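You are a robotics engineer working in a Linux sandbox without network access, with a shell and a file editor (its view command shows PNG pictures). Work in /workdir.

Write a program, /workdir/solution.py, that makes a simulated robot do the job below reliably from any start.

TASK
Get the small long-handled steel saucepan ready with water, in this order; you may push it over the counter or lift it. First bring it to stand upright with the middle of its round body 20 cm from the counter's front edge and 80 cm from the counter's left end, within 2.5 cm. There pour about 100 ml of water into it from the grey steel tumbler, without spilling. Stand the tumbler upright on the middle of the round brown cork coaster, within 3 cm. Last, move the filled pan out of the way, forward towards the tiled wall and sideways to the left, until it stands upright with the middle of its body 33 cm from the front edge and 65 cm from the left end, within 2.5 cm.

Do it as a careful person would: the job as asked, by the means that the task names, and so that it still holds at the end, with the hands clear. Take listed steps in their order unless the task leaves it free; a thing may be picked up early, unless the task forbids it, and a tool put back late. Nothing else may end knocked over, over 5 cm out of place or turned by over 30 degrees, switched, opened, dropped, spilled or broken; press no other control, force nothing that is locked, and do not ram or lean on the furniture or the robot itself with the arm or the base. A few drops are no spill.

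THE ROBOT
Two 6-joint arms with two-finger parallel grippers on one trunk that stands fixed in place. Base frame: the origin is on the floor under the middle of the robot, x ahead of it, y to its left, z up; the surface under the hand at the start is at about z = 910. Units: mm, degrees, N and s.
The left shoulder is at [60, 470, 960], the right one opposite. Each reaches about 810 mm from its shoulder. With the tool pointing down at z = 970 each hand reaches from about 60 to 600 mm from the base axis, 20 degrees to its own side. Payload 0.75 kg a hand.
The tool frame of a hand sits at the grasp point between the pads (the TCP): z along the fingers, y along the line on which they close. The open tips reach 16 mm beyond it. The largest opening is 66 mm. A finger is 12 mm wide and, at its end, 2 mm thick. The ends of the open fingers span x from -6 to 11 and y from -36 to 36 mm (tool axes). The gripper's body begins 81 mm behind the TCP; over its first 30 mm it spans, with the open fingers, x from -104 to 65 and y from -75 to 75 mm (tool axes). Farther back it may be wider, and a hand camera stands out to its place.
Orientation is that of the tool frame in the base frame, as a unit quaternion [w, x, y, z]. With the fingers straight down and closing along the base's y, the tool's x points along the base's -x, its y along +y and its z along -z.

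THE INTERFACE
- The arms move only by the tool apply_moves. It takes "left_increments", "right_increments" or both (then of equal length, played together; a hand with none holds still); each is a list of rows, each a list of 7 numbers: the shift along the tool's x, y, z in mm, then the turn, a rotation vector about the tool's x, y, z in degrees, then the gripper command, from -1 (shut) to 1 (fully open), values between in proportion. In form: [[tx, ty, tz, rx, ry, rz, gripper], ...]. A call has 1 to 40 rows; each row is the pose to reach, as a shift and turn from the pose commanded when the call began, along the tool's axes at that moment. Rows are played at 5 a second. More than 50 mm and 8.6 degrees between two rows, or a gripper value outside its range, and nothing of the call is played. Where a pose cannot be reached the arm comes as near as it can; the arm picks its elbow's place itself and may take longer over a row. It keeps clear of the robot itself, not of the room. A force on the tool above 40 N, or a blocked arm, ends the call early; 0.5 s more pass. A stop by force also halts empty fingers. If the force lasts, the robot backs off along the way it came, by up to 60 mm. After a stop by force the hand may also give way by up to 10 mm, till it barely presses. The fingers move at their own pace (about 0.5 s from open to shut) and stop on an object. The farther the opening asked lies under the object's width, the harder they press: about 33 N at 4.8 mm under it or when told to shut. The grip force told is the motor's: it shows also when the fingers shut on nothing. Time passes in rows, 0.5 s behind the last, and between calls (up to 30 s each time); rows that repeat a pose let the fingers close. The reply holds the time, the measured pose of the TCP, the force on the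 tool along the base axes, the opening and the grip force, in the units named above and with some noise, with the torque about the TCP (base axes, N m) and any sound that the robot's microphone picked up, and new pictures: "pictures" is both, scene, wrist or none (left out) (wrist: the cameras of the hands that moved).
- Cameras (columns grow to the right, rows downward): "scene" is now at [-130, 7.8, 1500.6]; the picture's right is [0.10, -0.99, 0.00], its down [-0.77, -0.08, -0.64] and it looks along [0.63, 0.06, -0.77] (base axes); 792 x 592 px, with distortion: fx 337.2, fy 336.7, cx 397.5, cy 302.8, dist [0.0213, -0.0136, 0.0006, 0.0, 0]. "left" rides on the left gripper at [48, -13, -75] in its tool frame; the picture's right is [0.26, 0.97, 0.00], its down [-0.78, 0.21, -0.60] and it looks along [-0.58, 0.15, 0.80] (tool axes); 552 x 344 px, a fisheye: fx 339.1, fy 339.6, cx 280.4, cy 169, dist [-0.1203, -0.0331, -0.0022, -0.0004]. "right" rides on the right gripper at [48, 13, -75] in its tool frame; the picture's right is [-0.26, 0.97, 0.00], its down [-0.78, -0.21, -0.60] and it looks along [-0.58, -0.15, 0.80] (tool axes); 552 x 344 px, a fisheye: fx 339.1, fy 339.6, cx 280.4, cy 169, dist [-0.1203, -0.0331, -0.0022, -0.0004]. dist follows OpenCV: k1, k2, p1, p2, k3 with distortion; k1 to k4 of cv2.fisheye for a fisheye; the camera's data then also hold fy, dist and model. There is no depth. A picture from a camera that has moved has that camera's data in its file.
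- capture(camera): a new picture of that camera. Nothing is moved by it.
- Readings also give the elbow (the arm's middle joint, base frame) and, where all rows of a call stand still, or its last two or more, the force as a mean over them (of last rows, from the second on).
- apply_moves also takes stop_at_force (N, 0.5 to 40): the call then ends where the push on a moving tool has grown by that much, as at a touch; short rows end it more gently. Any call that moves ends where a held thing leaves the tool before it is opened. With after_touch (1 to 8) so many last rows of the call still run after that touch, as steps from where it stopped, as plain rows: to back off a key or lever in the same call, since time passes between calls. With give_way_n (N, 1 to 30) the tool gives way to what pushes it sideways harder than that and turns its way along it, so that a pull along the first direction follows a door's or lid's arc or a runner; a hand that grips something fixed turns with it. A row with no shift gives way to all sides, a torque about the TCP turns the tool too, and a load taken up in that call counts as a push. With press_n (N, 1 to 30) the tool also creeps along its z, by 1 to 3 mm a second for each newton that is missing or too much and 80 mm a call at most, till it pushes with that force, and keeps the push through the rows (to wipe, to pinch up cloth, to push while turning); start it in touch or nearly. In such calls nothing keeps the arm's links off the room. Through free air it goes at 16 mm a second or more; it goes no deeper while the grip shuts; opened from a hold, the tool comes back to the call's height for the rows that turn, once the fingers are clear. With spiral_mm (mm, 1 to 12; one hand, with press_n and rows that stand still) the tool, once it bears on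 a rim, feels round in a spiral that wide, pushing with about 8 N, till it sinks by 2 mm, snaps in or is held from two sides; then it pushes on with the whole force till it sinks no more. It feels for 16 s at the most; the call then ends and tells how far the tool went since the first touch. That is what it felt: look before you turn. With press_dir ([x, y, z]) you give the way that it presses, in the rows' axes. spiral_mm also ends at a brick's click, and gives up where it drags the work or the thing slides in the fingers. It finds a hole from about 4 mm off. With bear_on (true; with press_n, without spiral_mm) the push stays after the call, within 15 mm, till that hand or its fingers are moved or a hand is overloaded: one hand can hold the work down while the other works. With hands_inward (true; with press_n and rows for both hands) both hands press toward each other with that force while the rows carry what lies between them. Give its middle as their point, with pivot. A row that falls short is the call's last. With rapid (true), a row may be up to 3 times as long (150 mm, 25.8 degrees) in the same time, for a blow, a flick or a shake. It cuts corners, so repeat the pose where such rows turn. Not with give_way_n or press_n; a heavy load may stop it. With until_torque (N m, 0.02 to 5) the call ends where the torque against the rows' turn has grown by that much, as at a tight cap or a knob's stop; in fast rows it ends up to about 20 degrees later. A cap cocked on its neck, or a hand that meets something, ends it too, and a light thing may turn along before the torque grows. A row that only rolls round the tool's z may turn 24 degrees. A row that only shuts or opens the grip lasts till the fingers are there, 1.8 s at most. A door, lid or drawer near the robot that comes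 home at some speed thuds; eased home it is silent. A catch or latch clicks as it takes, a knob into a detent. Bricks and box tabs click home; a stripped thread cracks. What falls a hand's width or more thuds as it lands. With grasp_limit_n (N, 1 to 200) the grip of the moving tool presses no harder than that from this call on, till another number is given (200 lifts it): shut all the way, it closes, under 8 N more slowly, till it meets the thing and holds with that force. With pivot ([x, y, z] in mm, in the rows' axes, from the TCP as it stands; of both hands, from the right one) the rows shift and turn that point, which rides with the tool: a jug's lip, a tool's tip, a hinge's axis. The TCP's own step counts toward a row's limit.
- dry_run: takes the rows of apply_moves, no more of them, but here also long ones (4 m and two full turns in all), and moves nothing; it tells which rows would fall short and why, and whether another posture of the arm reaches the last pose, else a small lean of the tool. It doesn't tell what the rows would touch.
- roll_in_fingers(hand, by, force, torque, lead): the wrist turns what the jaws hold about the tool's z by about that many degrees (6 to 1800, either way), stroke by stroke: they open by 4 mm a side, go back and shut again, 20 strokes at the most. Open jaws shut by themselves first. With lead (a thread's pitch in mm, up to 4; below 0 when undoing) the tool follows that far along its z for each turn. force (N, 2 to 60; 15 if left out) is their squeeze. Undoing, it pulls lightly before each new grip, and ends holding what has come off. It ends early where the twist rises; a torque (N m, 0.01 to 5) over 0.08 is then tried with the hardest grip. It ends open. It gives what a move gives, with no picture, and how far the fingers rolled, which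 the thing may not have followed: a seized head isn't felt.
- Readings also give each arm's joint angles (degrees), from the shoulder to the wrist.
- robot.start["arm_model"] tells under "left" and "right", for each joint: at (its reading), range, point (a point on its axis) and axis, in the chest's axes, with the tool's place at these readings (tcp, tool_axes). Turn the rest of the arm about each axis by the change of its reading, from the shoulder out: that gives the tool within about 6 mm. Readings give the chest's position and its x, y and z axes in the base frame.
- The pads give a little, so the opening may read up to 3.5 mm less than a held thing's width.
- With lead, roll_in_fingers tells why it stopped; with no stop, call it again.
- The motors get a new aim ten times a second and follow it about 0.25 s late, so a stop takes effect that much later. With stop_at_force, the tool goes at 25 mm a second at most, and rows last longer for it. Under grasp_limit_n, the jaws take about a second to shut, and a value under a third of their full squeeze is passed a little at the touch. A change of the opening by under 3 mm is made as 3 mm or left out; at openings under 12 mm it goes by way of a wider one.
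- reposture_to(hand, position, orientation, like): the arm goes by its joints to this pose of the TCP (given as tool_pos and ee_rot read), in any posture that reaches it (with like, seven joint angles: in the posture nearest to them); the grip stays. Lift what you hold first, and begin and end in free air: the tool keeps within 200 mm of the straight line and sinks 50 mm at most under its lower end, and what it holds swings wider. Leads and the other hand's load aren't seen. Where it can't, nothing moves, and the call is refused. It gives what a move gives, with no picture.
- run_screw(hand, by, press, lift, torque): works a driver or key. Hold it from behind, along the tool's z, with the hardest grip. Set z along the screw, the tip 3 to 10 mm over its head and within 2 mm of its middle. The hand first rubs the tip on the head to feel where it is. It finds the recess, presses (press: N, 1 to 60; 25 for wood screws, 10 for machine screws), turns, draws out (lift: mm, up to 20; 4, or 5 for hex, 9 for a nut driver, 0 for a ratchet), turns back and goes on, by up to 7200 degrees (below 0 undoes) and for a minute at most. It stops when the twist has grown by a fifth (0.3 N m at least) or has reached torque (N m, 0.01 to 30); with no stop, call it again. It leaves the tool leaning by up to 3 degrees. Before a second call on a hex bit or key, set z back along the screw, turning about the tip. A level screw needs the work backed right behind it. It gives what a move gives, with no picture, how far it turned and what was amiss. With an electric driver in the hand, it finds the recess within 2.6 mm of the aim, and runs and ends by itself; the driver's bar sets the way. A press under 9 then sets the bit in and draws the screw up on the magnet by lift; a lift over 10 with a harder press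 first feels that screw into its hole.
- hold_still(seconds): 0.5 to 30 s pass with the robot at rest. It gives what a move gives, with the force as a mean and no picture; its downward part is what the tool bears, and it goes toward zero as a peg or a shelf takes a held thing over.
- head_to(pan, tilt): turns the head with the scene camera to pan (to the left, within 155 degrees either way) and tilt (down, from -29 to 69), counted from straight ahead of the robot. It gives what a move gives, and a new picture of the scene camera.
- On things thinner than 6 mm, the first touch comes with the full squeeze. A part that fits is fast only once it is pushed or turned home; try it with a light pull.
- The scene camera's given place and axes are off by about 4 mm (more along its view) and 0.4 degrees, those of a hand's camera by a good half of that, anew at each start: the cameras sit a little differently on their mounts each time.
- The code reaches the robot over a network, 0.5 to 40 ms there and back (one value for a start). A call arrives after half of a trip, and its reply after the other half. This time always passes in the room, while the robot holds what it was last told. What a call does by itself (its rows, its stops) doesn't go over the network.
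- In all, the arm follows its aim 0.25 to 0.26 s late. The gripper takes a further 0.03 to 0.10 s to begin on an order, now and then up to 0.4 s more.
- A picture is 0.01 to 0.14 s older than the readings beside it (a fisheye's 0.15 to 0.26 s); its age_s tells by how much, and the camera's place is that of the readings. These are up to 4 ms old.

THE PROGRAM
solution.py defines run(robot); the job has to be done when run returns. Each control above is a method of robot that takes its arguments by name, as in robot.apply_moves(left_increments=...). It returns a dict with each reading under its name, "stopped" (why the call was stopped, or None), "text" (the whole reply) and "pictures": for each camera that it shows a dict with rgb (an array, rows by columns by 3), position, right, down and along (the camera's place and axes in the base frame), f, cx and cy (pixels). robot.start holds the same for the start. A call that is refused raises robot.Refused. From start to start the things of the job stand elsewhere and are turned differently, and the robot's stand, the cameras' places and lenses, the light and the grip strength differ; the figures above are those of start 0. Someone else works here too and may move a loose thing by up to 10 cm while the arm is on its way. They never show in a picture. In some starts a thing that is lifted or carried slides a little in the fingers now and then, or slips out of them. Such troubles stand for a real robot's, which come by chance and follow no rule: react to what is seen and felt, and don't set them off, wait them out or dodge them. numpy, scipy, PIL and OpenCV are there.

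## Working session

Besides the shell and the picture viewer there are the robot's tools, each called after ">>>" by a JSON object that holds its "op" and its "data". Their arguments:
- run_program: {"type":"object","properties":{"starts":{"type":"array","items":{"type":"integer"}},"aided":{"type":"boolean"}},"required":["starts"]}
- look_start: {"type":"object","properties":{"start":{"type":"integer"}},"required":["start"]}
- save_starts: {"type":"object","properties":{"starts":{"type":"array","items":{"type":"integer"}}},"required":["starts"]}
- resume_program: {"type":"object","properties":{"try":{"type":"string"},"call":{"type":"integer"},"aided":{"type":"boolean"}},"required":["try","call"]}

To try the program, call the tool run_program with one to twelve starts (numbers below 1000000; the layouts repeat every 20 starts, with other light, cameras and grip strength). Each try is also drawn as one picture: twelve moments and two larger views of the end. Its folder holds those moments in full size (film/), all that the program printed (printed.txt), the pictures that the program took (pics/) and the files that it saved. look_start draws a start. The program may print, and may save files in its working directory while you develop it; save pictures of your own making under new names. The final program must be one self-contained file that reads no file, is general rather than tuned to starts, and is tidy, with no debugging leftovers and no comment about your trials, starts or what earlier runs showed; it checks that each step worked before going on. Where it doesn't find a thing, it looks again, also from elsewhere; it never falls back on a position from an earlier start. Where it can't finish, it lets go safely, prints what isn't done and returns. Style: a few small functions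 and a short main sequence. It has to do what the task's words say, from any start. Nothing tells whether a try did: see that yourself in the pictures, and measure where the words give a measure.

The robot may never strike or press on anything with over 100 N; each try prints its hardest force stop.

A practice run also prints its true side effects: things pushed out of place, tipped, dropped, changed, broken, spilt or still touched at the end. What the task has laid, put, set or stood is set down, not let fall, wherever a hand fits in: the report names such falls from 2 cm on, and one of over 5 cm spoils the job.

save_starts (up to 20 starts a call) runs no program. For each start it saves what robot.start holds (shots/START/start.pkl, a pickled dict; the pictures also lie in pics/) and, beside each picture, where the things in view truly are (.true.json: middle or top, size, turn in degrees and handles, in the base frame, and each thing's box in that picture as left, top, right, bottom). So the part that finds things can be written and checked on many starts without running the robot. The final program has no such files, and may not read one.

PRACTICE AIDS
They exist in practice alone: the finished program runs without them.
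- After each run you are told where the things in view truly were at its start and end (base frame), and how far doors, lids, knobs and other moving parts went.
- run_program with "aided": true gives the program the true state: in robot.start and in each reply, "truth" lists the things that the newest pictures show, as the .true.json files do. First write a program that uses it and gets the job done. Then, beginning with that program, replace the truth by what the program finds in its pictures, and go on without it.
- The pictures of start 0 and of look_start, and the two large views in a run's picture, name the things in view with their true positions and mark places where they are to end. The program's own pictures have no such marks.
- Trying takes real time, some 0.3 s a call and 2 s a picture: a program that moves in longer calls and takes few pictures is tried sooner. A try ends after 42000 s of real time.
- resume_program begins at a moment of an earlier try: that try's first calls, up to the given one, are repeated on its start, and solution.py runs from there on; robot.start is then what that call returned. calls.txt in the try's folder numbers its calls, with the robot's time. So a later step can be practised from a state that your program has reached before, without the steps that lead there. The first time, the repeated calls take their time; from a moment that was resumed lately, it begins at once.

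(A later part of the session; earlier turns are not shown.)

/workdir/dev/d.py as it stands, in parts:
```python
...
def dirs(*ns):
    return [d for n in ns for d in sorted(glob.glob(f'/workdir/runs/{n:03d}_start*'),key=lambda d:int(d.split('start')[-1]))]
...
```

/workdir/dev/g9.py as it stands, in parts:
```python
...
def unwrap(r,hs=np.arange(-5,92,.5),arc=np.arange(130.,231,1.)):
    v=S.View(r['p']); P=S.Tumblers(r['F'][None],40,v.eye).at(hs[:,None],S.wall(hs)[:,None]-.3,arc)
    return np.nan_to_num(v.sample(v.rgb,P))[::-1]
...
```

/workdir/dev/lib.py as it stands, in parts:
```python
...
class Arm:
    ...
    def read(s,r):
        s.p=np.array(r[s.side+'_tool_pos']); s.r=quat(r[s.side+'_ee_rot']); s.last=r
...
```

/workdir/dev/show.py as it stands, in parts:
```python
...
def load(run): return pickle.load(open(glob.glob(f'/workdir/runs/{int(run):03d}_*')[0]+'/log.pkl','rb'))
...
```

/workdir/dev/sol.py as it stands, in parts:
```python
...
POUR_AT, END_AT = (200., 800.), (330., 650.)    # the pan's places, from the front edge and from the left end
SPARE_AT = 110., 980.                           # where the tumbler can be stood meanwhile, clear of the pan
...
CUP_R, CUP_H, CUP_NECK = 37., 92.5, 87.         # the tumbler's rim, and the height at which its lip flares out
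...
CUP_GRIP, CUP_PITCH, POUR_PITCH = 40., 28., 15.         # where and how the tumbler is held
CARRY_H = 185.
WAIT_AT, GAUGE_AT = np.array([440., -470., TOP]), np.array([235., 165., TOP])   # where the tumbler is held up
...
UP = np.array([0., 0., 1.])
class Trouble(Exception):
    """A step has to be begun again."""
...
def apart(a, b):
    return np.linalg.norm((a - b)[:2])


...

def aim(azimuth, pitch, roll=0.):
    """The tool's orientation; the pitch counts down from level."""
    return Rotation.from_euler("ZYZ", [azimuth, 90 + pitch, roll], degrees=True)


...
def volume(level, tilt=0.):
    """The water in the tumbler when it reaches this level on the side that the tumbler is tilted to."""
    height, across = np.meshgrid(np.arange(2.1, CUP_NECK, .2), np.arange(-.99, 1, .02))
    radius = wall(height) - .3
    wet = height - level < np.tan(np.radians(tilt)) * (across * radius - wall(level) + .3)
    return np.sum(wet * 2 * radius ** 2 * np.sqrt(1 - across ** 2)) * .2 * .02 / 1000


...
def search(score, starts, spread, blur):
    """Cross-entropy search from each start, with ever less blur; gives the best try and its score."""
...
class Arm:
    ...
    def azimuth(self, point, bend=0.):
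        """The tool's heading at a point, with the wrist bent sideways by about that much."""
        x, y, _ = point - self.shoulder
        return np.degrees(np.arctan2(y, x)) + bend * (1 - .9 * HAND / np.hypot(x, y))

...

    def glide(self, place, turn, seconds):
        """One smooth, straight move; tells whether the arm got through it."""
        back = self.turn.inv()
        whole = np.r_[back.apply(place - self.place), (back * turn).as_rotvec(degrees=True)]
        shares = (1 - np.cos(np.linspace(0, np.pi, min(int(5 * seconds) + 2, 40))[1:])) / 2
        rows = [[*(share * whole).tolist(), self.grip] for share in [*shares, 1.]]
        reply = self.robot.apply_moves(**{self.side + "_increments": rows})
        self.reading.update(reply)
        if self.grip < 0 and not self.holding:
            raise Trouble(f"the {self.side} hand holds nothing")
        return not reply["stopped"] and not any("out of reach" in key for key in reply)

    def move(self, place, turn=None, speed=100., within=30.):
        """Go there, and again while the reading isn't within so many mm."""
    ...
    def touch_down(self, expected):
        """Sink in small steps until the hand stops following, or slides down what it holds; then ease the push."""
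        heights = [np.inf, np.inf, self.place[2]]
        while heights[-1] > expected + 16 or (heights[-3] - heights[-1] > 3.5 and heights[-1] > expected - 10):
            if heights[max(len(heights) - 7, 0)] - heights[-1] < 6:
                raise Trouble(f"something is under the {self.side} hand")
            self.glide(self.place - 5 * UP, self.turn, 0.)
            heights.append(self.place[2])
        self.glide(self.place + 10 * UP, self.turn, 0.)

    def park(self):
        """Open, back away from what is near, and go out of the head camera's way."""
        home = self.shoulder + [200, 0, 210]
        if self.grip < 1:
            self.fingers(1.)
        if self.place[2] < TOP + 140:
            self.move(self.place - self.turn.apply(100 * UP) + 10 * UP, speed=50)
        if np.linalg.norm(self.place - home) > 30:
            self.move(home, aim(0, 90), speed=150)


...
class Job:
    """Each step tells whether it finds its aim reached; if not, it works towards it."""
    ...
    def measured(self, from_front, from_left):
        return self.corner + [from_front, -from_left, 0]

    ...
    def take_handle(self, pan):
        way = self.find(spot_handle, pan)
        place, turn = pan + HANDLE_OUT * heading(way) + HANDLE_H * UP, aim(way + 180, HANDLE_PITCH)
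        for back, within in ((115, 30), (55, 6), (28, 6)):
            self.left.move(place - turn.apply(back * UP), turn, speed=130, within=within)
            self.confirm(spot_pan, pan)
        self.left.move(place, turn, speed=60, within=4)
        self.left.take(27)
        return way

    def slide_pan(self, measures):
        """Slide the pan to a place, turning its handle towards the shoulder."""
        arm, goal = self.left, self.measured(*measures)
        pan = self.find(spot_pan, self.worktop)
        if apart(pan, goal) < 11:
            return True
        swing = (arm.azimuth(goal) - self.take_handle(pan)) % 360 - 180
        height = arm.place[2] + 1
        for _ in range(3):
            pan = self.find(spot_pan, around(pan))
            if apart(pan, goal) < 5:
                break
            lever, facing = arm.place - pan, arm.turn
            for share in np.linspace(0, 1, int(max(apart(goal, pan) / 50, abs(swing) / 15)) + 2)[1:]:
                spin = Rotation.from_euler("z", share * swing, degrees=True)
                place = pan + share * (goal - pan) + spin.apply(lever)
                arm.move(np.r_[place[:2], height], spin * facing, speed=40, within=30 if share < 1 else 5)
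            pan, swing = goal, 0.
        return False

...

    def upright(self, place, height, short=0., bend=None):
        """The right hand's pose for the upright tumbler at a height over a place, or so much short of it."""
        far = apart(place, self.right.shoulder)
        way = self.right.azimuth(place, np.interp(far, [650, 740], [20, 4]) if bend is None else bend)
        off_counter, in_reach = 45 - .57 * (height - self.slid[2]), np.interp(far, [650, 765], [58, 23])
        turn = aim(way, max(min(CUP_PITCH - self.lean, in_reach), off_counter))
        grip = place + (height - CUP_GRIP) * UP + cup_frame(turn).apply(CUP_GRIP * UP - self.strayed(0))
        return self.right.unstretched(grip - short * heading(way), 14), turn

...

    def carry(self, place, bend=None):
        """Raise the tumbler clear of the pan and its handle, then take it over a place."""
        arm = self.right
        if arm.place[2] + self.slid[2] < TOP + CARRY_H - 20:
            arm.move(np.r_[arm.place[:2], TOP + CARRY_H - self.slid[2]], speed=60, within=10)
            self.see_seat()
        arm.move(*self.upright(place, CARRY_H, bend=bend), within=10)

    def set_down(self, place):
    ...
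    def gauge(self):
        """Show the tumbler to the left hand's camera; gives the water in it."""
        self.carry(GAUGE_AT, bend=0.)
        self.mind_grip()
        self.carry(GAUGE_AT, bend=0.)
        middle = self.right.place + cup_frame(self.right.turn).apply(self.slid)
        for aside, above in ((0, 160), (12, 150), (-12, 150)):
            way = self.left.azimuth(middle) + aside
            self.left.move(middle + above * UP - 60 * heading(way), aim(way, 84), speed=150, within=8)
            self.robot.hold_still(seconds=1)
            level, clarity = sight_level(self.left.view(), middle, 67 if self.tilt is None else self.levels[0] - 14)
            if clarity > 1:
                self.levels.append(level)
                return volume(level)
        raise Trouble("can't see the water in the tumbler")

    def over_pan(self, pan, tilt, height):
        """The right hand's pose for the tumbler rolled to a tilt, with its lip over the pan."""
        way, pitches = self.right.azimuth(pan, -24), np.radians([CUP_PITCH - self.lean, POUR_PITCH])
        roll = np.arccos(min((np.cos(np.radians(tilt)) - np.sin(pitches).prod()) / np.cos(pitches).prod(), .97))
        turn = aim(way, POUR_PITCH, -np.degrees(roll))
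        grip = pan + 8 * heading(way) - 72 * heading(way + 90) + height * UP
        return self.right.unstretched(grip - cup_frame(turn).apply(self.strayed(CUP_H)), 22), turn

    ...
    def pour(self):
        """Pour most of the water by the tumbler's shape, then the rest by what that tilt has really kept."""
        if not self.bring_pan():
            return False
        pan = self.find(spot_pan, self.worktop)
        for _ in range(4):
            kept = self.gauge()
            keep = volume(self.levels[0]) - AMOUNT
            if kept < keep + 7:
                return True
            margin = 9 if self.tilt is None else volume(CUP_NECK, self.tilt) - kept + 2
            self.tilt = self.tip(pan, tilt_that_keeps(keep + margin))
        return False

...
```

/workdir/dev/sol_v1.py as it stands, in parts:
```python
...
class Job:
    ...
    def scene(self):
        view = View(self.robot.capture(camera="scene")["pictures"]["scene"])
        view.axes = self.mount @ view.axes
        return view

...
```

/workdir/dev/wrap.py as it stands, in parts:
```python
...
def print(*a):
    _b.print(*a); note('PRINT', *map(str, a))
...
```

```bash
cd /workdir/dev; python ev.py 20 | grep -v "^   " | cut -c1-220; f=../runs/020_start218/out.txt; n=$(grep -n "can't get" $f | head -1 | cut -d: -f1); sed -n "$((n-22)),$((n+6))p" $f | cut -c1-330; echo; f=../runs/020_start200/out.txt; n=$(grep -n "can't get" $f | head -1 | cut -d: -f1); sed -n "$((n-16)),$((n+32))p" $f | cut -c1-250
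```

```text
147 corner [ 8. -7.] pan1 [  3. -10.] pan2 [  0. -10.] cup [15.  2.] lean [5, 5, 4] ml [144, 65, 28] = 116 tilt [66, 71] F28 cor2.22 tum1.77 out1.92 pan1.66 han1.56 lev1.11 coa1.91
200 corner [-2.  3.] pan1 [-3.  4.] pan2 [-3.  3.] cup [12.  1.] lean [3, 3] ml [134, 39] = 95 tilt [69] F23 cor2.26 tum1.59 out2.31 pan1.63 han1.29 lev1.27 coa1.46
208 corner [ 0. -1.] pan1 [3. 1.] pan2 [3. 2.] cup [-1.  5.] lean [3, 3, 3] ml [149, 81, 46] = 103 tilt [65, 73] F26 cor2.42 tum1.66 out1.70 pan1.88 han1.77 lev1.29 coa1.70
213 corner [2. 2.] pan1 [3. 2.] pan2 [0. 5.] cup [4. 2.] lean [1, 1, 1, 1] ml [130, 45, 45, 30] = 100 tilt [69, 74] F33 cor2.69 tum1.50 out1.92 pan1.42 han1.86 lev1.23 coa1.80
218 corner [ 3. 18.] pan1 [-5.  8.] pan2 [-135. -142.] cup [-307.  155.] lean [3, 4, 4] ml [149, 82, 46] = 103 tilt [65, 73] F29 cor2.22 tum1.38 out2.13 pan1.66 han2.50 lev1.33
225 corner [-2.  4.] pan1 [-4.  2.] pan2 [-3.  0.] cup [ 2. -4.] lean [3, 3, 3] ml [134, 46, 29] = 105 tilt [69, 72] F33 cor2.30 tum1.46 out2.18 pan1.76 han2.48 lev1.27 coa1.73
226 corner [2. 2.] pan1 [5. 0.] pan2 [1. 2.] cup [ 3. -2.] lean [3, 4, 3] ml [143, 67, 42] = 101 tilt [66, 72] F25 cor2.65 tum1.35 out2.59 pan1.80 han2.23 lev1.19 coa1.73
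227 corner [-4. -7.] pan1 [-7. -4.] pan2 [ 1. -3.] cup [12. -9.] lean [4, 4, 4] ml [156, 67, 54] = 102 tilt [64, 66] F36 cor2.10 tum1.40 out2.31 pan1.60 han2.19 lev1.08 coa1.77
232 corner [4. 3.] pan1 [4. 3.] pan2 [3. 1.] cup [14. -6.] lean [5, 4] ml [149, 55] = 94 tilt [65] F25 cor2.66 tum1.59 out1.98 pan1.60 han2.07 lev1.23 coa1.92
233 corner [ 2. -2.] pan1 [ 4. -3.] pan2 [-1. -4.] cup [-2.  1.] lean [1, 0, 1] ml [145, 65, 41] = 104 tilt [66, 71] F32 cor2.90 tum1.58 out2.33 pan1.58 han2.41 lev1.20 coa1.74
238 corner [-1. -3.] pan1 [-4. -5.] pan2 [-2. -1.] cup [3. 4.] lean [4, 2, 3] ml [140, 60, 37] = 103 tilt [67, 72] F25 cor2.50 tum1.70 out2.17 pan1.69 han2.22 lev1.29 coa1.83
239 corner [-3. -5.] pan1 [-5. -4.] pan2 [-3.  1.] cup [3. 0.] lean [2, 1, 2] ml [144, 68, 42] = 102 tilt [66, 72] F31 cor2.51 tum1.23 out2.02 pan1.55 han2.13 lev1.21 coa1.76
   ## spot_pan [482.7 166.2 910. ] 1.8
114 apply t=217 r n=32 p=[524,104,1052] q=[56,45,50,-58,20,-17] F=3 op=57.8
115 hold_ t=219 r n=0 p=[524,104,1051] q=[56,45,50,-58,20,-17] F=5 op=57.8
116 apply t=222 r n=14 p=[524,104,1086] q=[56,44,44,-43,24,25] F=20 op=57.6
   ## <tip 72.8623899654348
   ## >gauge
117 apply t=226 r n=16 p=[239,169,1079] q=[75,26,73,-3,14,2] F=24 op=57.2
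118 apply t=227 r n=4 p=[234,166,1093] q=[75,24,73,0,15,0] F=19 op=57.2
119 captu right P=[475,158,959] y144 t0 T=[249,162,1102] t9 M=[555,6,913]
   ## sight_outline [-0.7 -0.2  8.  11.1 -0. ] 2.93
   ## seat [-1.  0.  5.] 11
120 apply t=230 r n=4 p=[235,166,1090] q=[75,24,78,0,6,-1] F=25 op=57.2
121 apply t=231 l n=4 p=[204,217,1255] q=[60,-4,55,0,123,0] F=4 op=66.0
122 hold_ t=232 r n=0 p=[234,166,1090] q=[75,24,78,1,6,-1] F=15 op=57.2
123 captu left P=[475,158,959] y144 t0 T=[248,161,1100] t4 M=[555,6,913]
   ## sight_level 21.4 1.37
   ## <gauge 46.47495877203239
124 apply t=236 l n=15 p=[263,469,1168] q=[0,-25,93,1,112,0] F=13 op=66.0
125 apply t=241 r n=35 p=[382,-294,1092] q=[29,-32,141,-150,2,150] F=15 op=57.2 !!right hand out of reach, approached as far as the arm can: row 23 (row 23: joint 4, 6 at its end (1 is at the shoulder); short by 28.0 mm and 4.0 degrees)
126 apply t=242 r n=11 p=[386,-304,1092] q=[27,-32,141,-159,2,159] F=15 op=57.2 !!right hand out of reach, approached as far as the arm can: row 2 (row 2: joint 4, 6 at its end (1 is at the shoulder); short by 9.0 mm and 0.0 degrees)
127 apply t=243 r n=10 p=[388,-315,1093] q=[26,-33,141,-162,2,163] F=13 op=57.2 !!right hand out of reach, approached as far as the arm can: row 2 (row 2: joint 4, 6 at its end (1 is at the shoulder); short by 10.0 mm and 0.0 degrees)
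128 apply t=244 r n=10 p=[392,-324,1092] q=[24,-33,141,-164,2,164] F=13 op=57.2 !!right hand out of reach, approached as far as the arm can: row 2 (row 2: joint 4, 6 at its end (1 is at the shoulder); short by 9.0 mm and 0.0 degrees)
   ## PRINT Trouble: the right hand can't get to [ 442. -470. 1090.]
129 apply t=245 r n=9 p=[394,-330,1092] q=[23,-33,142,-166,2,166] F=14 op=57.2 !!right hand out of reach, approached as far as the arm can: row 2 (row 2: joint 4, 6 at its end (1 is at the shoulder); short by 17.0 mm and 1.0 degrees)
130 apply t=246 r n=9 p=[395,-335,1092] q=[22,-33,142,-167,2,167] F=13 op=57.2 !!right hand out of reach, approached as far as the arm can: row 2 (row 2: joint 4, 6 at its end (1 is at the shoulder); short by 16.0 mm and 1.0 degrees)
131 apply t=247 r n=9 p=[397,-340,1092] q=[21,-33,142,-169,2,169] F=13 op=57.2 !!right hand out of reach, approached as far as the arm can: row 2 (row 2: joint 4, 6 at its end (1 is at the shoulder); short by 16.0 mm and 1.0 degrees)
132 apply t=248 r n=8 p=[398,-345,1092] q=[20,-33,142,-169,2,169] F=11 op=57.2 !!right hand out of reach, approached as far as the arm can: row 2 (row 2: joint 4, 6 at its end (1 is at the shoulder); short by 20.0 mm and 1.0 degrees)
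   ## PRINT Trouble: the right hand can't get to [ 442. -470. 1090.]
133 apply t=249 r n=8 p=[400,-350,1091] q=[20,-34,142,-170,1,170] F=12 op=57.2 !!right hand out of reach, approached as far as the arm can: row 2 (row 2: joint 4, 6 at its end (1 is at the shoulder); short by 20.0 mm and 1.0 degrees)

114 apply t=215 r n=4 p=[608,-28,969] q=[36,41,65,-140,-17,135] F=16 op=55.0
115 apply t=216 r n=2 p=[608,-27,966] q=[36,42,65,-139,-17,134] F=7 op=55.0
116 apply t=216 r n=2 p=[609,-26,964] q=[36,42,65,-137,-16,132] F=5 op=55.0
117 apply t=217 r n=2 p=[609,-26,960] q=[36,42,65,-135,-16,131] F=5 op=55.0
118 apply t=218 r n=2 p=[610,-25,956] q=[36,43,65,-134,-15,129] F=5 op=55.0
119 apply t=219 r n=2 p=[609,-26,950] q=[36,43,66,-131,-15,126] F=6 op=55.0
120 apply t=220 r n=2 p=[609,-26,944] q=[36,44,66,-129,-14,124] F=5 op=55.0
121 apply t=221 r n=2 p=[610,-25,944] q=[36,44,66,-127,-14,122] F=7 op=55.0
122 apply t=222 r n=2 p=[610,-25,944] q=[36,44,66,-124,-13,120] F=7 op=55.0
123 apply t=223 r n=2 p=[610,-26,943] q=[36,44,66,-128,-13,123] F=3 op=55.1
124 apply t=225 r n=6 p=[609,-25,942] q=[36,44,66,-127,-14,122] F=4 op=66.0
125 apply t=228 r n=12 p=[550,-90,980] q=[34,25,91,-108,-13,102] F=19 op=66.0
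126 apply t=230 r n=19 p=[437,-241,1062] q=[28,-7,106,-170,-43,175] F=17 op=66.0 !!right hand out of reach, approached as far as the arm can: row 8 (row 8: joint 6 at its end (1 is at the shoulder); short by 10.0 mm and 2.0 degrees)
127 apply t=231 r n=12 p=[429,-255,1067] q=[27,-9,106,-170,-47,175] F=15 op=66.0 !!right hand out of reach, approached as far as the arm can: row 2 (row 2: joint 6 at its end (1 is at the shoulder); short by 9.0 mm and 2.0 degrees)
128 apply t=232 r n=11 p=[424,-263,1070] q=[26,-10,106,-169,-49,175] F=14 op=66.0 !!right hand out of reach, approached as far as the arm can: row 2 (row 2: joint 6 at its end (1 is at the shoulder); short by 17.0 mm and 3.0 degrees)
129 apply t=233 r n=11 p=[415,-278,1075] q=[24,-12,107,-170,-53,175] F=10 op=66.0 !!right hand out of reach, approached as far as the arm can: row 2 (row 2: joint 6 at its end (1 is at the shoulder); short by 10.0 mm and 2.0 degrees)
   ## PRINT Trouble: the right hand can't get to [ 260. -470. 1170.]
130 apply t=234 r n=11 p=[406,-292,1080] q=[22,-14,107,-169,-57,175] F=10 op=66.0 !!right hand out of reach, approached as far as the arm can: row 2 (row 2: joint 6 at its end (1 is at the shoulder); short by 9.0 mm and 2.0 degrees)
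131 apply t=234 r n=10 p=[402,-298,1082] q=[22,-14,107,-169,-58,175] F=9 op=66.0 !!right hand out of reach, approached as far as the arm can: row 2 (row 2: joint 6 at its end (1 is at the shoulder); short by 21.0 mm and 4.0 degrees)
132 apply t=235 r n=10 p=[392,-314,1086] q=[20,-16,106,-169,-63,175] F=8 op=66.0 !!right hand out of reach, approached as far as the arm can: row 2 (row 2: joint 6 at its end (1 is at the shoulder); short by 10.0 mm and 2.0 degrees)
133 apply t=236 r n=9 p=[386,-322,1089] q=[19,-17,106,-169,-65,175] F=9 op=66.0 !!right hand out of reach, approached as far as the arm can: row 2 (row 2: joint 6 at its end (1 is at the shoulder); short by 23.0 mm and 4.0 degrees)
   ## PRINT Trouble: the right hand can't get to [ 260. -470. 1170.]
134 apply t=237 r n=9 p=[381,-329,1093] q=[18,-17,106,-169,-67,175] F=9 op=66.0 !!right hand out of reach, approached as far as the arm can: row 2 (row 2: joint 6 at its end (1 is at the shoulder); short by 21.0 mm and 4.0 degrees)
135 apply t=238 r n=9 p=[376,-338,1097] q=[17,-18,106,-169,-69,175] F=8 op=66.0 !!right hand out of reach, approached as far as the arm can: row 2 (row 2: joint 6 at its end (1 is at the shoulder); short by 17.0 mm and 3.0 degrees)
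136 apply t=239 r n=9 p=[370,-346,1100] q=[16,-19,105,-170,-72,176] F=9 op=66.0 !!right hand out of reach, approached as far as the arm can: row 2 (row 2: joint 6 at its end (1 is at the shoulder); short by 18.0 mm and 3.0 degrees)
137 apply t=240 r n=8 p=[365,-354,1103] q=[15,-20,105,-170,-74,175] F=8 op=66.0 !!right hand out of reach, approached as far as the arm can: row 2 (row 2: joint 6 at its end (1 is at the shoulder); short by 24.0 mm and 5.0 degrees)
   ## PRINT Trouble: the right hand can't get to [ 260. -470. 1170.]
138 apply t=241 r n=8 p=[360,-361,1108] q=[14,-20,104,-170,-76,175] F=9 op=66.0 !!right hand out of reach, approached as far as the arm can: row 2 (row 2: joint 6 at its end (1 is at the shoulder); short by 23.0 mm and 4.0 degrees)
139 apply t=242 r n=8 p=[356,-368,1110] q=[13,-21,104,-170,-78,175] F=10 op=66.0 !!right hand out of reach, approached as far as the arm can: row 2 (row 2: joint 6 at its end (1 is at the shoulder); short by 22.0 mm and 4.0 degrees)
140 apply t=243 r n=7 p=[349,-376,1115] q=[12,-21,103,-170,-81,175] F=9 op=66.0 !!right hand out of reach, approached as far as the arm can: row 2 (row 2: joint 6 at its end (1 is at the shoulder); short by 28.0 mm and 5.0 degrees)
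141 apply t=244 r n=7 p=[344,-385,1120] q=[10,-22,103,-170,-83,175] F=10 op=66.0 !!right hand out of reach, approached as far as the arm can: row 2 (row 2: joint 6 at its end (1 is at the shoulder); short by 24.0 mm and 5.0 degrees)
   ## PRINT Trouble: the right hand can't get to [ 260. -470. 1170.]
142 apply t=245 r n=7 p=[339,-392,1122] q=[9,-22,102,-170,-85,175] F=9 op=66.0 !!right hand out of reach, approached as far as the arm can: row 2 (row 2: joint 6 at its end (1 is at the shoulder); short by 25.0 mm and 5.0 degrees)
143 apply t=246 r n=6 p=[332,-400,1127] q=[8,-23,102,-171,-88,175] F=10 op=66.0 !!right hand out of reach, approached as far as the arm can: row 2 (row 2: joint 6 at its end (1 is at the shoulder); short by 29.0 mm and 6.0 degrees)
144 apply t=246 r n=6 p=[325,-409,1130] q=[6,-24,101,-171,-90,175] F=6 op=66.0 !!right hand out of reach, approached as far as the arm can: row 2 (row 2: joint 6 at its end (1 is at the shoulder); short by 26.0 mm and 6.0 degrees)
145 apply t=247 r n=6 p=[318,-416,1134] q=[6,-24,101,-172,-92,175] F=9 op=66.0 !!right hand out of reach, approached as far as the arm can: row 2 (row 2: joint 6 at its end (1 is at the shoulder); short by 24.0 mm and 5.0 degrees)
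   ## PRINT Trouble: the right hand can't get to [ 260. -470. 1170.]
146 apply t=248 r n=5 p=[309,-426,1140] q=[4,-25,100,-172,-96,175] F=10 op=66.0 !!right hand out of reach, approached as far as the arm can: row 2 (row 2: joint 6 at its end (1 is at the shoulder); short by 29.0 mm and 7.0 degrees)
147 apply t=249 r n=5 p=[302,-435,1144] q=[3,-25,99,-173,-98,175] F=9 op=66.0 !!right hand out of reach, approached as far as the arm can: row 2 (row 2: joint 4, 6 at its end (1 is at the shoulder); short by 23.0 mm and 6.0 degrees)
148 apply t=250 r n=4 p=[297,-441,1148] q=[2,-25,98,-174,-100,175] F=8 op=66.0 !!right hand out of reach, approached as far as the arm can: row 1 (row 1: joint 4, 6 at its end (1 is at the shoulder); short by 7.0 mm and 2.0 degrees)
149 apply t=251 r n=4 p=[293,-446,1150] q=[1,-25,98,-174,-102,175] F=9 op=66.0 !!right hand out of reach, approached as far as the arm can: row 1 (row 1: joint 4, 6 at its end (1 is at the shoulder); short by 5.0 mm and 2.0 degrees)
   ## PRINT Trouble: the right hand can't get to [ 260. -470. 1170.]
150 apply t=251 r n=4 p=[289,-450,1152] q=[0,-25,97,-175,-103,175] F=10 op=66.0 !!right hand out of reach, approached as far as the arm can: row 1 (row 1: joint 4, 5, 6 at its end (1 is at the shoulder); short by 5.0 mm and 2.0 degrees)
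151 apply t=252 r n=4 p=[284,-455,1155] q=[-1,-26,97,-175,-104,175] F=9 op=66.0 !!right hand out of reach, approached as far as the arm can: row 1 (row 1: joint 4, 5, 6 at its end (1 is at the shoulder); short by 3.0 mm and 1.0 degrees)
152 apply t=253 r n=4 p=[283,-456,1156] q=[-1,-26,96,-175,-105,175] F=5 op=66.0 !!right hand out of reach, approached as far as the arm can: row 1 (row 1: joint 4, 5, 6 at its end (1 is at the shoulder); short by 7.0 mm and 2.0 degrees)
153 apply t=253 r n=4 p=[282,-457,1157] q=[-1,-26,96,-175,-105,175] F=8 op=66.0 !!right hand out of reach, approached as far as the arm can: row 1 (row 1: joint 4, 5, 6 at its end (1 is at the shoulder); short by 7.0 mm and 2.0 degrees)
   ## >stand_tumbler
154 head_ P=[477,54,959] y136 t0 T=[607,-34,963] t0 M=[595,-35,913]
   ## spot_coaster [595.8 -36.9 916. ] 1.46
```

```bash
cd /workdir/dev; f=../runs/020_start200/out.txt; grep -E " r n=|##  *(>|seat|PRINT)" $f | sed -n 1,200p | cut -c1-110 | awk '/q=/{split($0,a,"q=\\["); split(a[2],b,","); if(b[5]<0 && !x){x=NR}} {l[NR]=$0} END{for(i=x-8;i<=x+3;i++)print l[i]}'; echo; f=../runs/020_start227/out.txt; n=$(grep -n "something is under" $f | head -1 | cut -d: -f1); sed -n "$((n-18)),$((n+1))p" $f | cut -c1-150; echo; f=../runs/020_start147/out.txt; grep -E "seat|gauge|tip|sight_level|hold_|captu left" $f | cut -c1-120 | uniq | head -50
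```

```text
 93 apply t=173 r n=13 p=[525,-2,1064] q=[50,26,79,-80,16,64] F=5 op=56.3
 94 apply t=174 r n=4 p=[525,0,1086] q=[50,25,78,-78,16,62] F=9 op=56.3
   ## >gauge
 95 apply t=178 r n=18 p=[232,164,1116] q=[75,23,73,-6,14,4] F=23 op=55.5
 96 apply t=180 r n=4 p=[232,171,1093] q=[75,25,73,1,14,-1] F=23 op=55.5
   ## seat [-6.  0.  8.] 8
 98 apply t=182 r n=4 p=[237,173,1094] q=[75,25,74,-2,10,2] F=6 op=55.5
100 hold_ t=185 r n=0 p=[238,173,1093] q=[75,25,74,-2,10,2] F=3 op=55.5
103 apply t=196 r n=35 p=[448,-466,1078] q=[-9,-25,136,-90,-19,84] F=13 op=55.5
104 apply t=198 r n=4 p=[449,-470,1082] q=[-10,-25,136,-94,-19,88] F=5 op=55.5
   ## seat [-5.  0.  9.] 9
   ## >stand_tumbler

   ## >set_down [ 629.2 -131.5  916. ]
 93 captu right P=[473,146,959] y140 t0 T=[604,-145,1014] t5 M=[634,-130,913]
   ## sight_outline [ -9.5   0.4   2.3 -12.1  -0.4] 2.76
   ## seat [-10.   0.  12.] -12
 94 apply t=185 r n=8 p=[649,-143,971] q=[26,38,64,24,31,-31] F=20 op=55.4
 95 captu right P=[473,146,959] y140 t0 T=[640,-141,974] t5 M=[634,-130,913]
   ## sight_outline [ -9.5   0.5   2.6 -12.3  -0.5] 2.7
   ## seat [-10.   0.  12.] -12
 96 apply t=188 r n=4 p=[651,-145,972] q=[25,38,64,23,31,-30] F=21 op=55.4
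 97 apply t=189 r n=2 p=[651,-145,972] q=[25,38,64,23,31,-31] F=7 op=55.4
 98 apply t=190 r n=2 p=[652,-144,969] q=[25,38,64,24,30,-31] F=8 op=55.4
 99 apply t=191 r n=2 p=[652,-145,964] q=[25,38,64,24,30,-32] F=9 op=55.4
100 apply t=192 r n=2 p=[653,-144,962] q=[25,39,65,25,29,-32] F=8 op=55.4
101 apply t=192 r n=2 p=[654,-144,961] q=[25,39,65,26,28,-33] F=12 op=55.4
102 apply t=193 r n=2 p=[654,-144,961] q=[25,39,65,26,28,-34] F=11 op=55.4
103 apply t=194 r n=2 p=[656,-143,961] q=[25,39,66,28,27,-34] F=19 op=55.4
104 apply t=195 r n=2 p=[656,-144,961] q=[25,39,66,28,26,-35] F=19 op=55.4
105 apply t=196 r n=2 p=[657,-144,960] q=[25,39,66,29,25,-36] F=20 op=55.4
   ## PRINT Trouble: something is under the right hand
106 apply t=199 r n=12 p=[656,-142,1051] q=[25,38,49,16,45,-22] F=30 op=55.4

   ## seat [-1.  0. -1.] -3
   ## seat [-1.  0. -1.] -2
   ## seat [-2.  0. -2.] -2
   ## seat [-1.  0. -1.] -3
   ## >gauge
   ## seat [-2.  0. -1.] -3
 56 hold_ t=100 r n=0 p=[235,168,1093] q=[75,27,63,0,31,0] F=18 op=58.7
 57 captu left P=[483,140,959] y141 t0 T=[237,172,1091] t5 M=[634,-130,913]
   ## sight_level 57.0 1.11
   ## <gauge 143.92240551646992
   ## >tip [489.9 138.6 910. ] 66.22995820686762
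   ## seat [-2.  0. -1.] -4
 64 hold_ t=119 r n=0 p=[540,92,1055] q=[54,45,50,-58,20,-10] F=2 op=58.2
   ## <tip 66.1757906757147
   ## >gauge
   ## seat [-2.  0.  5.] -11
 72 hold_ t=134 r n=0 p=[237,166,1091] q=[74,32,52,0,46,0] F=28 op=57.5
 73 captu left P=[483,140,959] y141 t0 T=[241,171,1096] t5 M=[634,-130,913]
   ## sight_level 28.6 1.11
   ## <gauge 64.8860325113726
   ## >tip [489.9 138.6 910. ] 71.30999737009549
   ## seat [-3.  0.  8.] -14
 79 hold_ t=151 r n=0 p=[546,86,1049] q=[53,45,51,-60,19,-15] F=6 op=56.8
   ## <tip 71.4255151435811
   ## >gauge
   ## seat [-4.  0. 12.] -17
   ## seat [-5.  0. 13.] -17
   ## seat [2. 0. 2.] -2
   ## seat [2. 0. 2.] -3
   ## >gauge
   ## seat [ 0.  0. 17.] -9
   ## seat [-0.  0. 16.] -9
   ## seat [ 0.  0. 17.] -8
   ## seat [4. 0. 4.] -1
   ## seat [4. 0. 3.] -2
   ## >gauge
   ## seat [5. 0. 4.] -1
162 hold_ t=314 r n=0 p=[233,164,1088] q=[75,26,68,0,26,0] F=10 op=59.8
163 captu left P=[483,140,959] y141 t0 T=[236,174,1084] t4 M=[634,-130,913]
   ## sight_level 13.7 1.19
   ## <gauge 27.730484636926576
   ## seat [4. 0. 3.] -1
   ## seat [4. 0. 4.] -1
   ## seat [5. 0. 4.] -1
```

```bash
cd /workdir/dev; cat > z1.py <<'E'
# which z estimate predicts the touch-down height better?
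from d import *
import re
for d in dirs(19,20):
    T=open(d+'/out.txt').read().splitlines(); fit=None; seat=None; g0=None
    for i,x in enumerate(T):
        if '>take_tumbler' in x: g0=None
        m=re.search(r' r n=\d+ p=\[(.*?)\].*op=([\d.]+)',x)
        if m:
            p=np.array(m.group(1).split(','),float); op=float(m.group(2))
            if op<65 and g0 is None: g0=p; low=None
            if op<65: low=p
            if op>65 and g0 is not None and low is not None:
                print(d[-9:],'gripz',g0[2],'fit',fit,'seat',seat,'down',low[2]-g0[2],'far',round(S.apart(low,np.array([60,-470,0])))); low=None
        m=re.search(r'sight_outline \[(.*)\]',x)
        if m: fit=np.array(m.group(1).split(),float)[[0,2,3]]
        m=re.search(r'seat \[(.*)\] ',x)
        if m: seat=m.group(1).split()[2]
E
python z1.py
```

```text
_start147 gripz 948.0 fit [ -8.   18.9 -25.5] seat 13. down -9.0 far 535
_start147 gripz 949.0 fit [ -7.2  20.6 -47.5] seat 14. down -2.0 far 540
_start147 gripz 949.0 fit [ 2.1  0.8 -2.8] seat 4. down 12.0 far 668
_start200 gripz 947.0 fit [-18.  -26.4  12.3] seat -27. down 27.0 far 490
_start200 gripz 945.0 fit [  0.1   7.6 -13.5] seat 7. down -7.0 far 477
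_start200 gripz 946.0 fit [ -5.7  16.6 -26. ] seat 14. down -16.0 far 477
_start200 gripz 945.0 fit [-15.9  13.4  -9.9] seat 14. down -7.0 far 710
_start201 gripz 939.0 fit [ -1.1  11.8 -12.6] seat 11. down -5.0 far 475
_start201 gripz 938.0 fit [ -1.8  23.  -12.2] seat 15. down -17.0 far 474
_start201 gripz 939.0 fit [ -2.7  23.8 -14.1] seat 18. down -18.0 far 473
_start201 gripz 938.0 fit [ 0.4  8.2 -2.6] seat 4. down 3.0 far 593
_start202 gripz 945.0 fit [-0.9  0.8 -1. ] seat 0. down 9.0 far 658
_start204 gripz 953.0 fit [-9.2  8.7 -7.7] seat 13. down -1.0 far 712
_start205 gripz 941.0 fit [ -1.8  13.3 -10.9] seat 10. down 8.0 far 740
_start207 gripz 948.0 fit [ 0.3  2.  -2.8] seat 0. down 13.0 far 671
_start208 gripz 948.0 fit [ 1.8 -0.5  0.2] seat 3. down 1.0 far 414
_start211 gripz 952.0 fit [-15.3  12.  -12.1] seat 15. down -20.0 far 658
_start213 gripz 950.0 fit [ -1.2   1.9 -10.3] seat 4. down 16.0 far 745
_start217 gripz 946.0 fit [-3.8  6.7  6.2] seat 4. down 6.0 far 704
_start218 gripz 942.0 fit [-13.5  13.5  -5.3] seat 16. down -10.0 far 569
_start218 gripz 941.0 fit [ -3.4  11.1 -13.2] seat 7. down 10.0 far 687
_start147 gripz 948.0 fit [ -4.7  17.6 -17.7] seat 13. down -8.0 far 533
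_start147 gripz 948.0 fit [ 0.3 15.2 -8.3] seat 17. down -10.0 far 537
_start147 gripz 950.0 fit [ 4.7  0.1 -1.1] seat 4. down 12.0 far 669
_start200 gripz 947.0 fit [-11.7 -27.4   7.5] seat -25. down 27.0 far 487
_start200 gripz 945.0 fit [-5.6 11.7  7.7] seat 11. down -2.0 far 707
_start208 gripz 949.0 fit [ 1.8 -0.9  1.3] seat 3. down 6.0 far 559
_start213 gripz 950.0 fit [ -2.1   4.7 -17.8] seat 6. down -9.0 far 430
_start213 gripz 950.0 fit [ -1.   12.1 -13.8] seat 12. down -10.0 far 736
_start218 gripz 941.0 fit [ -9.5 -28.    7. ] seat -22. down 30.0 far 561
_start225 gripz 939.0 fit [ -3.2  19.8 -10.5] seat 13. down 1.0 far 739
_start226 gripz 946.0 fit [-0.4 -0.3 -2.5] seat 1. down 11.0 far 687
_start227 gripz 952.0 fit [-10.5   4.8 -11.5] seat 11. down 9.0 far 682
_start232 gripz 953.0 fit [-0.2  4.2 -8.4] seat 8. down 4.0 far 626
_start233 gripz 952.0 fit [-1.9  1.  -2.4] seat -0. down 2.0 far 740
_start238 gripz 943.0 fit [-1.   4.3  1.6] seat 2. down 10.0 far 688
_start239 gripz 942.0 fit [-15.9 -31.8  19.5] seat -37. down 36.0 far 428
_start239 gripz 944.0 fit [ -7.    1.1 -16. ] seat 1. down -3.0 far 432
_start239 gripz 942.0 fit [ -9.    6.3 -15.9] seat 4. down -14.0 far 435
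_start239 gripz 942.0 fit [-10.5   9.8  -6.1] seat 12. down 0.0 far 681
```

```bash
cd /workdir/dev; cp sol.py sol_v3.py; python - <<'E'
s=open('sol.py').read()
def rep(a,b):
    global s
    assert s.count(a)==1,(s.count(a),a); s=s.replace(a,b)
rep('''def aim(azimuth, pitch, roll=0.):''','''def spin(angle):
    return Rotation.from_rotvec(np.multiply.outer(angle, UP), degrees=True)


def aim(azimuth, pitch, roll=0.):''')
a=s.index('    def glide('); b=s.index('        reply = self.robot.apply_moves')
s=s[:a]+'''    def arc(self, place, turn, shares):
        """Shifts and turns on an arc round the shoulder, along which the wrist's bend changes evenly."""
        swing, back = self.azimuth(place) - self.azimuth(self.place), self.turn.inv()
        start, end = self.place - self.shoulder, spin(-swing).apply(place - self.shoulder)
        places = spin(shares * swing).apply(start + np.outer(shares, end - start))
        twists = Rotation.from_rotvec(np.outer(shares, (back * spin(-swing) * turn).as_rotvec()))
        return back.apply(places - start), (back * spin(shares * swing) * self.turn * twists).as_rotvec(degrees=True)

    def glide(self, place, turn, seconds):
        """One smooth move; tells whether the arm got through it."""
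        shares = np.r_[1 - np.cos(np.linspace(0, np.pi, min(int(5 * seconds) + 2, 40))[1:]), 2] / 2
        rows = np.column_stack([*self.arc(place, turn, shares), np.full(len(shares), self.grip)]).tolist()
'''+s[b:]
rep('''                spin = Rotation.from_euler("z", share * swing, degrees=True)
                place = pan + share * (goal - pan) + spin.apply(lever)
                arm.move(np.r_[place[:2], height], spin * facing, speed=40, within=30 if share < 1 else 5)
''','''                place = pan + share * (goal - pan) + spin(share * swing).apply(lever)
                arm.move(np.r_[place[:2], height], spin(share * swing) * facing, 40, 30 if share < 1 else 5)
''')
s=s.replace("speed=150","speed=130")
rep('''        heights = [np.inf, np.inf, self.place[2]]
        while heights[-1] > expected + 16 or (heights[-3] - heights[-1] > 3.5 and heights[-1] > expected - 10):
            if heights[max(len(heights) - 7, 0)] - heights[-1] < 6:
                raise Trouble(f"something is under the {self.side} hand")
            self.glide(self.place - 5 * UP, self.turn, 0.)
            heights.append(self.place[2])
        self.glide(self.place + 10 * UP, self.turn, 0.)
''','''        gaps = 6 * [np.inf] + [self.place[2] - expected]
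        while gaps[-1] > -10 and gaps[-7] - gaps[-1] > 6 and (gaps[-1] > 16 or gaps[-3] - gaps[-1] > 3.5):
            self.glide(self.place - 5 * UP, self.turn, 0.)
            gaps.append(self.place[2] - expected)
        if gaps[-1] > 30:
            raise Trouble(f"something is under the {self.side} hand")
        self.glide(self.place + 10 * UP, self.turn, 0.)
''')
rep('''    def upright(self, place, height, short=0., bend=None):
''','''    def upright(self, place, height, short=0.):
''')
rep('''        way = self.right.azimuth(place, np.interp(far, [650, 740], [20, 4]) if bend is None else bend)
        off_counter, in_reach = 45 - .57 * (height - self.slid[2]), np.interp(far, [650, 765], [58, 23])
        turn = aim(way, max(min(CUP_PITCH - self.lean, in_reach), off_counter))
''','''        way = self.right.azimuth(place, 6 if place is GAUGE_AT else np.interp(far, [650, 740], [20, 4]))
        off_counter, in_reach = 45 - .57 * (height - self.slid[2]), np.interp(far, [650, 765], [58, 23])
        turn = aim(way, max(min(CUP_PITCH - self.lean, in_reach), off_counter, 22))
''')
rep('''    def carry(self, place, bend=None):
''','''    def carry(self, place):
''')
rep('''        arm.move(*self.upright(place, CARRY_H, bend=bend), within=10)
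''','''        if arm.reading["right_joint angles"][4] < -20:      # bent for pouring: it comes round only with the arm out
            arm.move(*self.upright(GAUGE_AT, CARRY_H))
        arm.move(*self.upright(place, CARRY_H), within=10)
''')
s=s.replace("self.carry(GAUGE_AT, bend=0.)","self.carry(GAUGE_AT)")
rep('''            if kept < keep + 7:
                return True
            margin = 9 if self.tilt is None else volume(CUP_NECK, self.tilt) - kept + 2
''','''            if kept < keep + 8:
                return True
            margin = 9 if self.tilt is None else volume(CUP_NECK, self.tilt) - kept + 4
''')
open('sol.py','w').write(s)
E
cat > k3.py <<'E'
"wrist margins along the right arm's paths"
import warnings; warnings.simplefilter('ignore')
import numpy as np, kin, json, glob, collections
from sol import *
class R:
    start={}
def setpose(j,p,t): j.reading['right_tool_pos']=p; j.reading['right_ee_rot']=np.roll(t.as_quat(),1)
W=collections.defaultdict(list)
def path(j,name,a,b,tag):
    setpose(j,*a); sh,rv=j.right.arc(*b,np.linspace(0,1,25))
    K=[kin.ik(a[0]+a[1].apply(s),a[1]*Rotation.from_rotvec(r,degrees=True)) for s,r in zip(sh,rv)]
    assert np.allclose(a[0]+a[1].apply(sh[-1]),b[0]) and ((a[1]*Rotation.from_rotvec(rv[-1],degrees=True)).inv()*b[1]).magnitude()<1e-6
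    if any(k is None for k in K): W[name].append((-1,0,0,999,tag)); return
    w=np.array([k['w'] for k in K]); j4=np.degrees(np.unwrap(np.radians(w[:,0]))); j6=np.degrees(np.unwrap(np.radians(w[:,2])))
    W[name].append((w[:,1].min(),np.abs(j4).max(),np.abs(j6).max(),max(k['d'] for k in K),tag))
j=Job(R()); home=(j.right.shoulder+[200,0,210],aim(0,90))
for f in glob.glob('/workdir/shots/*/pics/*scene.true.json'):
    s=int(f.split('/')[3]); T=json.load(open(f)); T=T if isinstance(T,list) else T.get('things',T); T={t['name']:t for t in T}
    j.corner=np.array(T['granite counter']['top'])+[-390,950,0.]
    cup=np.r_[T['steel tumbler']['centre'][:2],910.]; mat=np.r_[T['coaster']['centre'][:2],916.]; pan=j.measured(*POUR_AT); spare=j.measured(*SPARE_AT)
    for lean in (-25,-10,0,12,24):
      for slid in ((0,0,0),(-15,0,12),(-12,0,-25)):
        j.lean,j.slid=lean,np.array(slid,float); tag=(s,lean,slid); U=j.upright
        wait,gauge=U(WAIT_AT,185),U(GAUGE_AT,185)
        if lean==0 and not any(slid):
            for n,c in (('cup',cup),('spare',spare),('mat',mat)):
                path(j,'home>'+n,home,U(c,185,80),tag); path(j,'down '+n,U(c,185,80),U(c,52,80),tag); path(j,'in '+n,U(c,52,80),U(c,40),tag)
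        path(j,'cup>wait',U(cup,185),wait,tag); path(j,'wait>gauge',wait,gauge,tag)
        path(j,'gauge>pan',gauge,j.over_pan(pan,20,185),tag); path(j,'pour',j.over_pan(pan,20,165),j.over_pan(pan,75,145),tag)
        path(j,'gauge>spare',gauge,U(spare,185),tag); path(j,'spare down',U(spare,185),U(spare,40),tag); path(j,'wait>mat',wait,U(mat,185,110),tag)
        path(j,'mat down',U(mat,185,110),U(mat,110,30),tag); path(j,'mat down2',U(mat,110,30),U(mat,40),tag)
        for n,c in (('spare',spare),('mat',mat)):
            p,t=U(c,40); q=(p-t.apply(100*UP)+10*UP,t); path(j,'back '+n,(p,t),q,tag); path(j,n+'>home',q,home,tag)
for n,v in W.items():
    a=min(v,key=lambda r:r[0]); b=max(v,key=lambda r:r[1]); c=max(v,key=lambda r:r[2]); d=max(v,key=lambda r:r[3])
    print(f'{n:12s} j5 {a[0]:.0f} {a[4]}  j4 {b[1]:.0f} {b[4]} j6 {c[2]:.0f} d {d[3]} {d[4]}')
E
python k3.py
```

```text
cup>wait     j5 16 (18, 24, (-15, 0, 12))  j4 84 (3, 24, (-15, 0, 12)) j6 90 d 600 (18, -25, (-12, 0, -25))
wait>gauge   j5 -1 (3, -25, (0, 0, 0))  j4 84 (3, 24, (-15, 0, 12)) j6 89 d 999 (3, -25, (0, 0, 0))
gauge>pan    j5 -1 (3, -25, (0, 0, 0))  j4 128 (9, 12, (-15, 0, 12)) j6 114 d 999 (3, -25, (0, 0, 0))
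pour         j5 13 (9, -25, (-12, 0, -25))  j4 145 (9, 12, (-15, 0, 12)) j6 125 d 592 (7, -25, (-12, 0, -25))
gauge>spare  j5 -1 (3, -25, (0, 0, 0))  j4 84 (3, 24, (-15, 0, 12)) j6 90 d 999 (3, -25, (0, 0, 0))
spare down   j5 13 (9, -10, (-15, 0, 12))  j4 148 (9, 24, (0, 0, 0)) j6 160 d 551 (7, -25, (-12, 0, -25))
wait>mat     j5 10 (5, 24, (-15, 0, 12))  j4 83 (5, 24, (-15, 0, 12)) j6 90 d 563 (7, -25, (-12, 0, -25))
mat down     j5 12 (13, 12, (0, 0, 0))  j4 119 (10, 24, (-15, 0, 12)) j6 129 d 593 (7, -25, (-12, 0, -25))
mat down2    j5 7 (13, 24, (0, 0, 0))  j4 138 (10, 24, (0, 0, 0)) j6 149 d 596 (5, 24, (-15, 0, 12))
back spare   j5 13 (9, -10, (-15, 0, 12))  j4 148 (9, 24, (0, 0, 0)) j6 160 d 484 (7, -25, (-12, 0, -25))
spare>home   j5 19 (7, 24, (-15, 0, 12))  j4 121 (17, 24, (0, 0, 0)) j6 135 d 473 (7, -25, (-12, 0, -25))
back mat     j5 4 (5, 12, (0, 0, 0))  j4 138 (10, 24, (0, 0, 0)) j6 149 d 596 (5, 24, (-15, 0, 12))
mat>home     j5 4 (5, 24, (0, 0, 0))  j4 119 (10, 24, (0, 0, 0)) j6 132 d 575 (7, -25, (-12, 0, -25))
home>cup     j5 26 (8, 0, (0, 0, 0))  j4 56 (7, 0, (0, 0, 0)) j6 65 d 456 (3, 0, (0, 0, 0))
down cup     j5 21 (18, 0, (0, 0, 0))  j4 119 (19, 0, (0, 0, 0)) j6 135 d 430 (18, 0, (0, 0, 0))
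in cup       j5 18 (18, 0, (0, 0, 0))  j4 136 (2, 0, (0, 0, 0)) j6 148 d 446 (18, 0, (0, 0, 0))
home>spare   j5 26 (7, 0, (0, 0, 0))  j4 56 (17, 0, (0, 0, 0)) j6 66 d 456 (3, 0, (0, 0, 0))
down spare   j5 22 (7, 0, (0, 0, 0))  j4 119 (4, 0, (0, 0, 0)) j6 135 d 382 (7, 0, (0, 0, 0))
in spare     j5 19 (7, 0, (0, 0, 0))  j4 135 (3, 0, (0, 0, 0)) j6 147 d 390 (7, 0, (0, 0, 0))
home>mat     j5 25 (17, 0, (0, 0, 0))  j4 54 (10, 0, (0, 0, 0)) j6 64 d 545 (5, 0, (0, 0, 0))
down mat     j5 6 (13, 0, (0, 0, 0))  j4 116 (10, 0, (0, 0, 0)) j6 131 d 545 (5, 0, (0, 0, 0))
in mat       j5 6 (13, 0, (0, 0, 0))  j4 123 (10, 0, (0, 0, 0)) j6 134 d 569 (5, 0, (0, 0, 0))
```

```bash
cd /workdir/dev; python - <<'E'
s=open('sol.py').read()
def rep(a,b):
    global s
    assert s.count(a)==1,(s.count(a),a); s=s.replace(a,b)
a=s.index("        far = apart(place, self.right.shoulder)\n"); b=s.index("        grip = place + (height - CUP_GRIP)")
s=s[:a]+'''        far, up = apart(place, self.right.shoulder), height - self.slid[2]
        way = self.right.azimuth(place, 6 if place is GAUGE_AT else np.interp(far, [650, 740], [20, 10]))
        flattest, steepest = max(45 - .57 * up, 22), np.interp(far - short + .3 * up, [660, 775], [58, 23])
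        turn = aim(way, max(min(CUP_PITCH - self.lean, steepest), flattest))
'''+s[b:]
open('sol.py','w').write(s)
E
python k3.py; awk 'length>120' sol.py;  cat sol.py wrap.py > ../solution.py
```

```text
cup>wait     j5 16 (18, 24, (-15, 0, 12))  j4 84 (3, 24, (-15, 0, 12)) j6 90 d 600 (18, -25, (-12, 0, -25))
wait>gauge   j5 10 (3, 12, (-15, 0, 12))  j4 84 (3, 24, (-15, 0, 12)) j6 89 d 589 (3, -10, (-12, 0, -25))
gauge>pan    j5 3 (9, 24, (-15, 0, 12))  j4 128 (9, 12, (-15, 0, 12)) j6 114 d 600 (7, -25, (-12, 0, -25))
pour         j5 13 (9, -25, (-12, 0, -25))  j4 145 (9, 12, (-15, 0, 12)) j6 125 d 592 (7, -25, (-12, 0, -25))
gauge>spare  j5 9 (9, 24, (-15, 0, 12))  j4 84 (3, 24, (-15, 0, 12)) j6 90 d 589 (3, -10, (-12, 0, -25))
spare down   j5 13 (9, -10, (-15, 0, 12))  j4 148 (9, 24, (0, 0, 0)) j6 160 d 551 (7, -25, (-12, 0, -25))
wait>mat     j5 13 (5, 24, (-15, 0, 12))  j4 83 (5, 24, (-15, 0, 12)) j6 90 d 601 (13, -25, (-12, 0, -25))
mat down     j5 15 (13, 12, (0, 0, 0))  j4 119 (10, 24, (-15, 0, 12)) j6 129 d 601 (13, -25, (-12, 0, -25))
mat down2    j5 12 (13, 24, (0, 0, 0))  j4 138 (10, 24, (0, 0, 0)) j6 149 d 597 (5, 24, (-15, 0, 12))
back spare   j5 13 (9, -10, (-15, 0, 12))  j4 148 (9, 24, (0, 0, 0)) j6 160 d 484 (7, -25, (-12, 0, -25))
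spare>home   j5 19 (7, 24, (-15, 0, 12))  j4 121 (17, 24, (0, 0, 0)) j6 135 d 473 (7, -25, (-12, 0, -25))
back mat     j5 10 (13, 24, (0, 0, 0))  j4 138 (10, 24, (0, 0, 0)) j6 149 d 597 (5, 24, (-15, 0, 12))
mat>home     j5 11 (5, 24, (0, 0, 0))  j4 119 (10, 24, (0, 0, 0)) j6 132 d 567 (2, -25, (-12, 0, -25))
home>cup     j5 26 (8, 0, (0, 0, 0))  j4 56 (7, 0, (0, 0, 0)) j6 65 d 456 (3, 0, (0, 0, 0))
down cup     j5 21 (18, 0, (0, 0, 0))  j4 119 (19, 0, (0, 0, 0)) j6 135 d 430 (18, 0, (0, 0, 0))
in cup       j5 18 (18, 0, (0, 0, 0))  j4 136 (2, 0, (0, 0, 0)) j6 148 d 446 (18, 0, (0, 0, 0))
home>spare   j5 26 (7, 0, (0, 0, 0))  j4 56 (17, 0, (0, 0, 0)) j6 66 d 456 (3, 0, (0, 0, 0))
down spare   j5 22 (7, 0, (0, 0, 0))  j4 119 (4, 0, (0, 0, 0)) j6 135 d 382 (7, 0, (0, 0, 0))
in spare     j5 19 (7, 0, (0, 0, 0))  j4 135 (3, 0, (0, 0, 0)) j6 147 d 390 (7, 0, (0, 0, 0))
home>mat     j5 27 (8, 0, (0, 0, 0))  j4 54 (10, 0, (0, 0, 0)) j6 64 d 548 (5, 0, (0, 0, 0))
down mat     j5 11 (13, 0, (0, 0, 0))  j4 116 (10, 0, (0, 0, 0)) j6 131 d 548 (5, 0, (0, 0, 0))
in mat       j5 11 (13, 0, (0, 0, 0))  j4 123 (10, 0, (0, 0, 0)) j6 134 d 571 (13, 0, (0, 0, 0))
```

```bash
cd /workdir/dev; cp sol.py /tmp/keep.py; for opt in "0 22" "3 22" "0 25" "3 25" "0 28" "3 28"; do set -- $opt; sed -e "s/6 if place is GAUGE_AT/$1 if place is GAUGE_AT/" -e "s/max(45 - .57 \* up, 22)/max(45 - .57 * up, $2)/" /tmp/keep.py > sol.py; echo "bend $1 pitch $2: $(python k3.py | grep gauge | awk '{printf "%s %s (j4 %s) ", $1,$3,$10}')"; done; cp /tmp/keep.py sol.py
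```

```text
bend 0 pitch 22: wait>gauge 7 (j4 84) gauge>pan 6 (j4 128) gauge>spare 6 (j4 84) 
bend 3 pitch 22: wait>gauge 8 (j4 84) gauge>pan 4 (j4 128) gauge>spare 8 (j4 84) 
bend 0 pitch 25: wait>gauge 10 (j4 65) gauge>pan 7 (j4 128) gauge>spare 9 (j4 68) 
bend 3 pitch 25: wait>gauge 11 (j4 66) gauge>pan 6 (j4 128) gauge>spare 10 (j4 68) 
bend 0 pitch 28: wait>gauge 14 (j4 52) gauge>pan 8 (j4 128) gauge>spare 13 (j4 55) 
bend 3 pitch 28: wait>gauge 15 (j4 52) gauge>pan 7 (j4 128) gauge>spare 14 (j4 55) 
```

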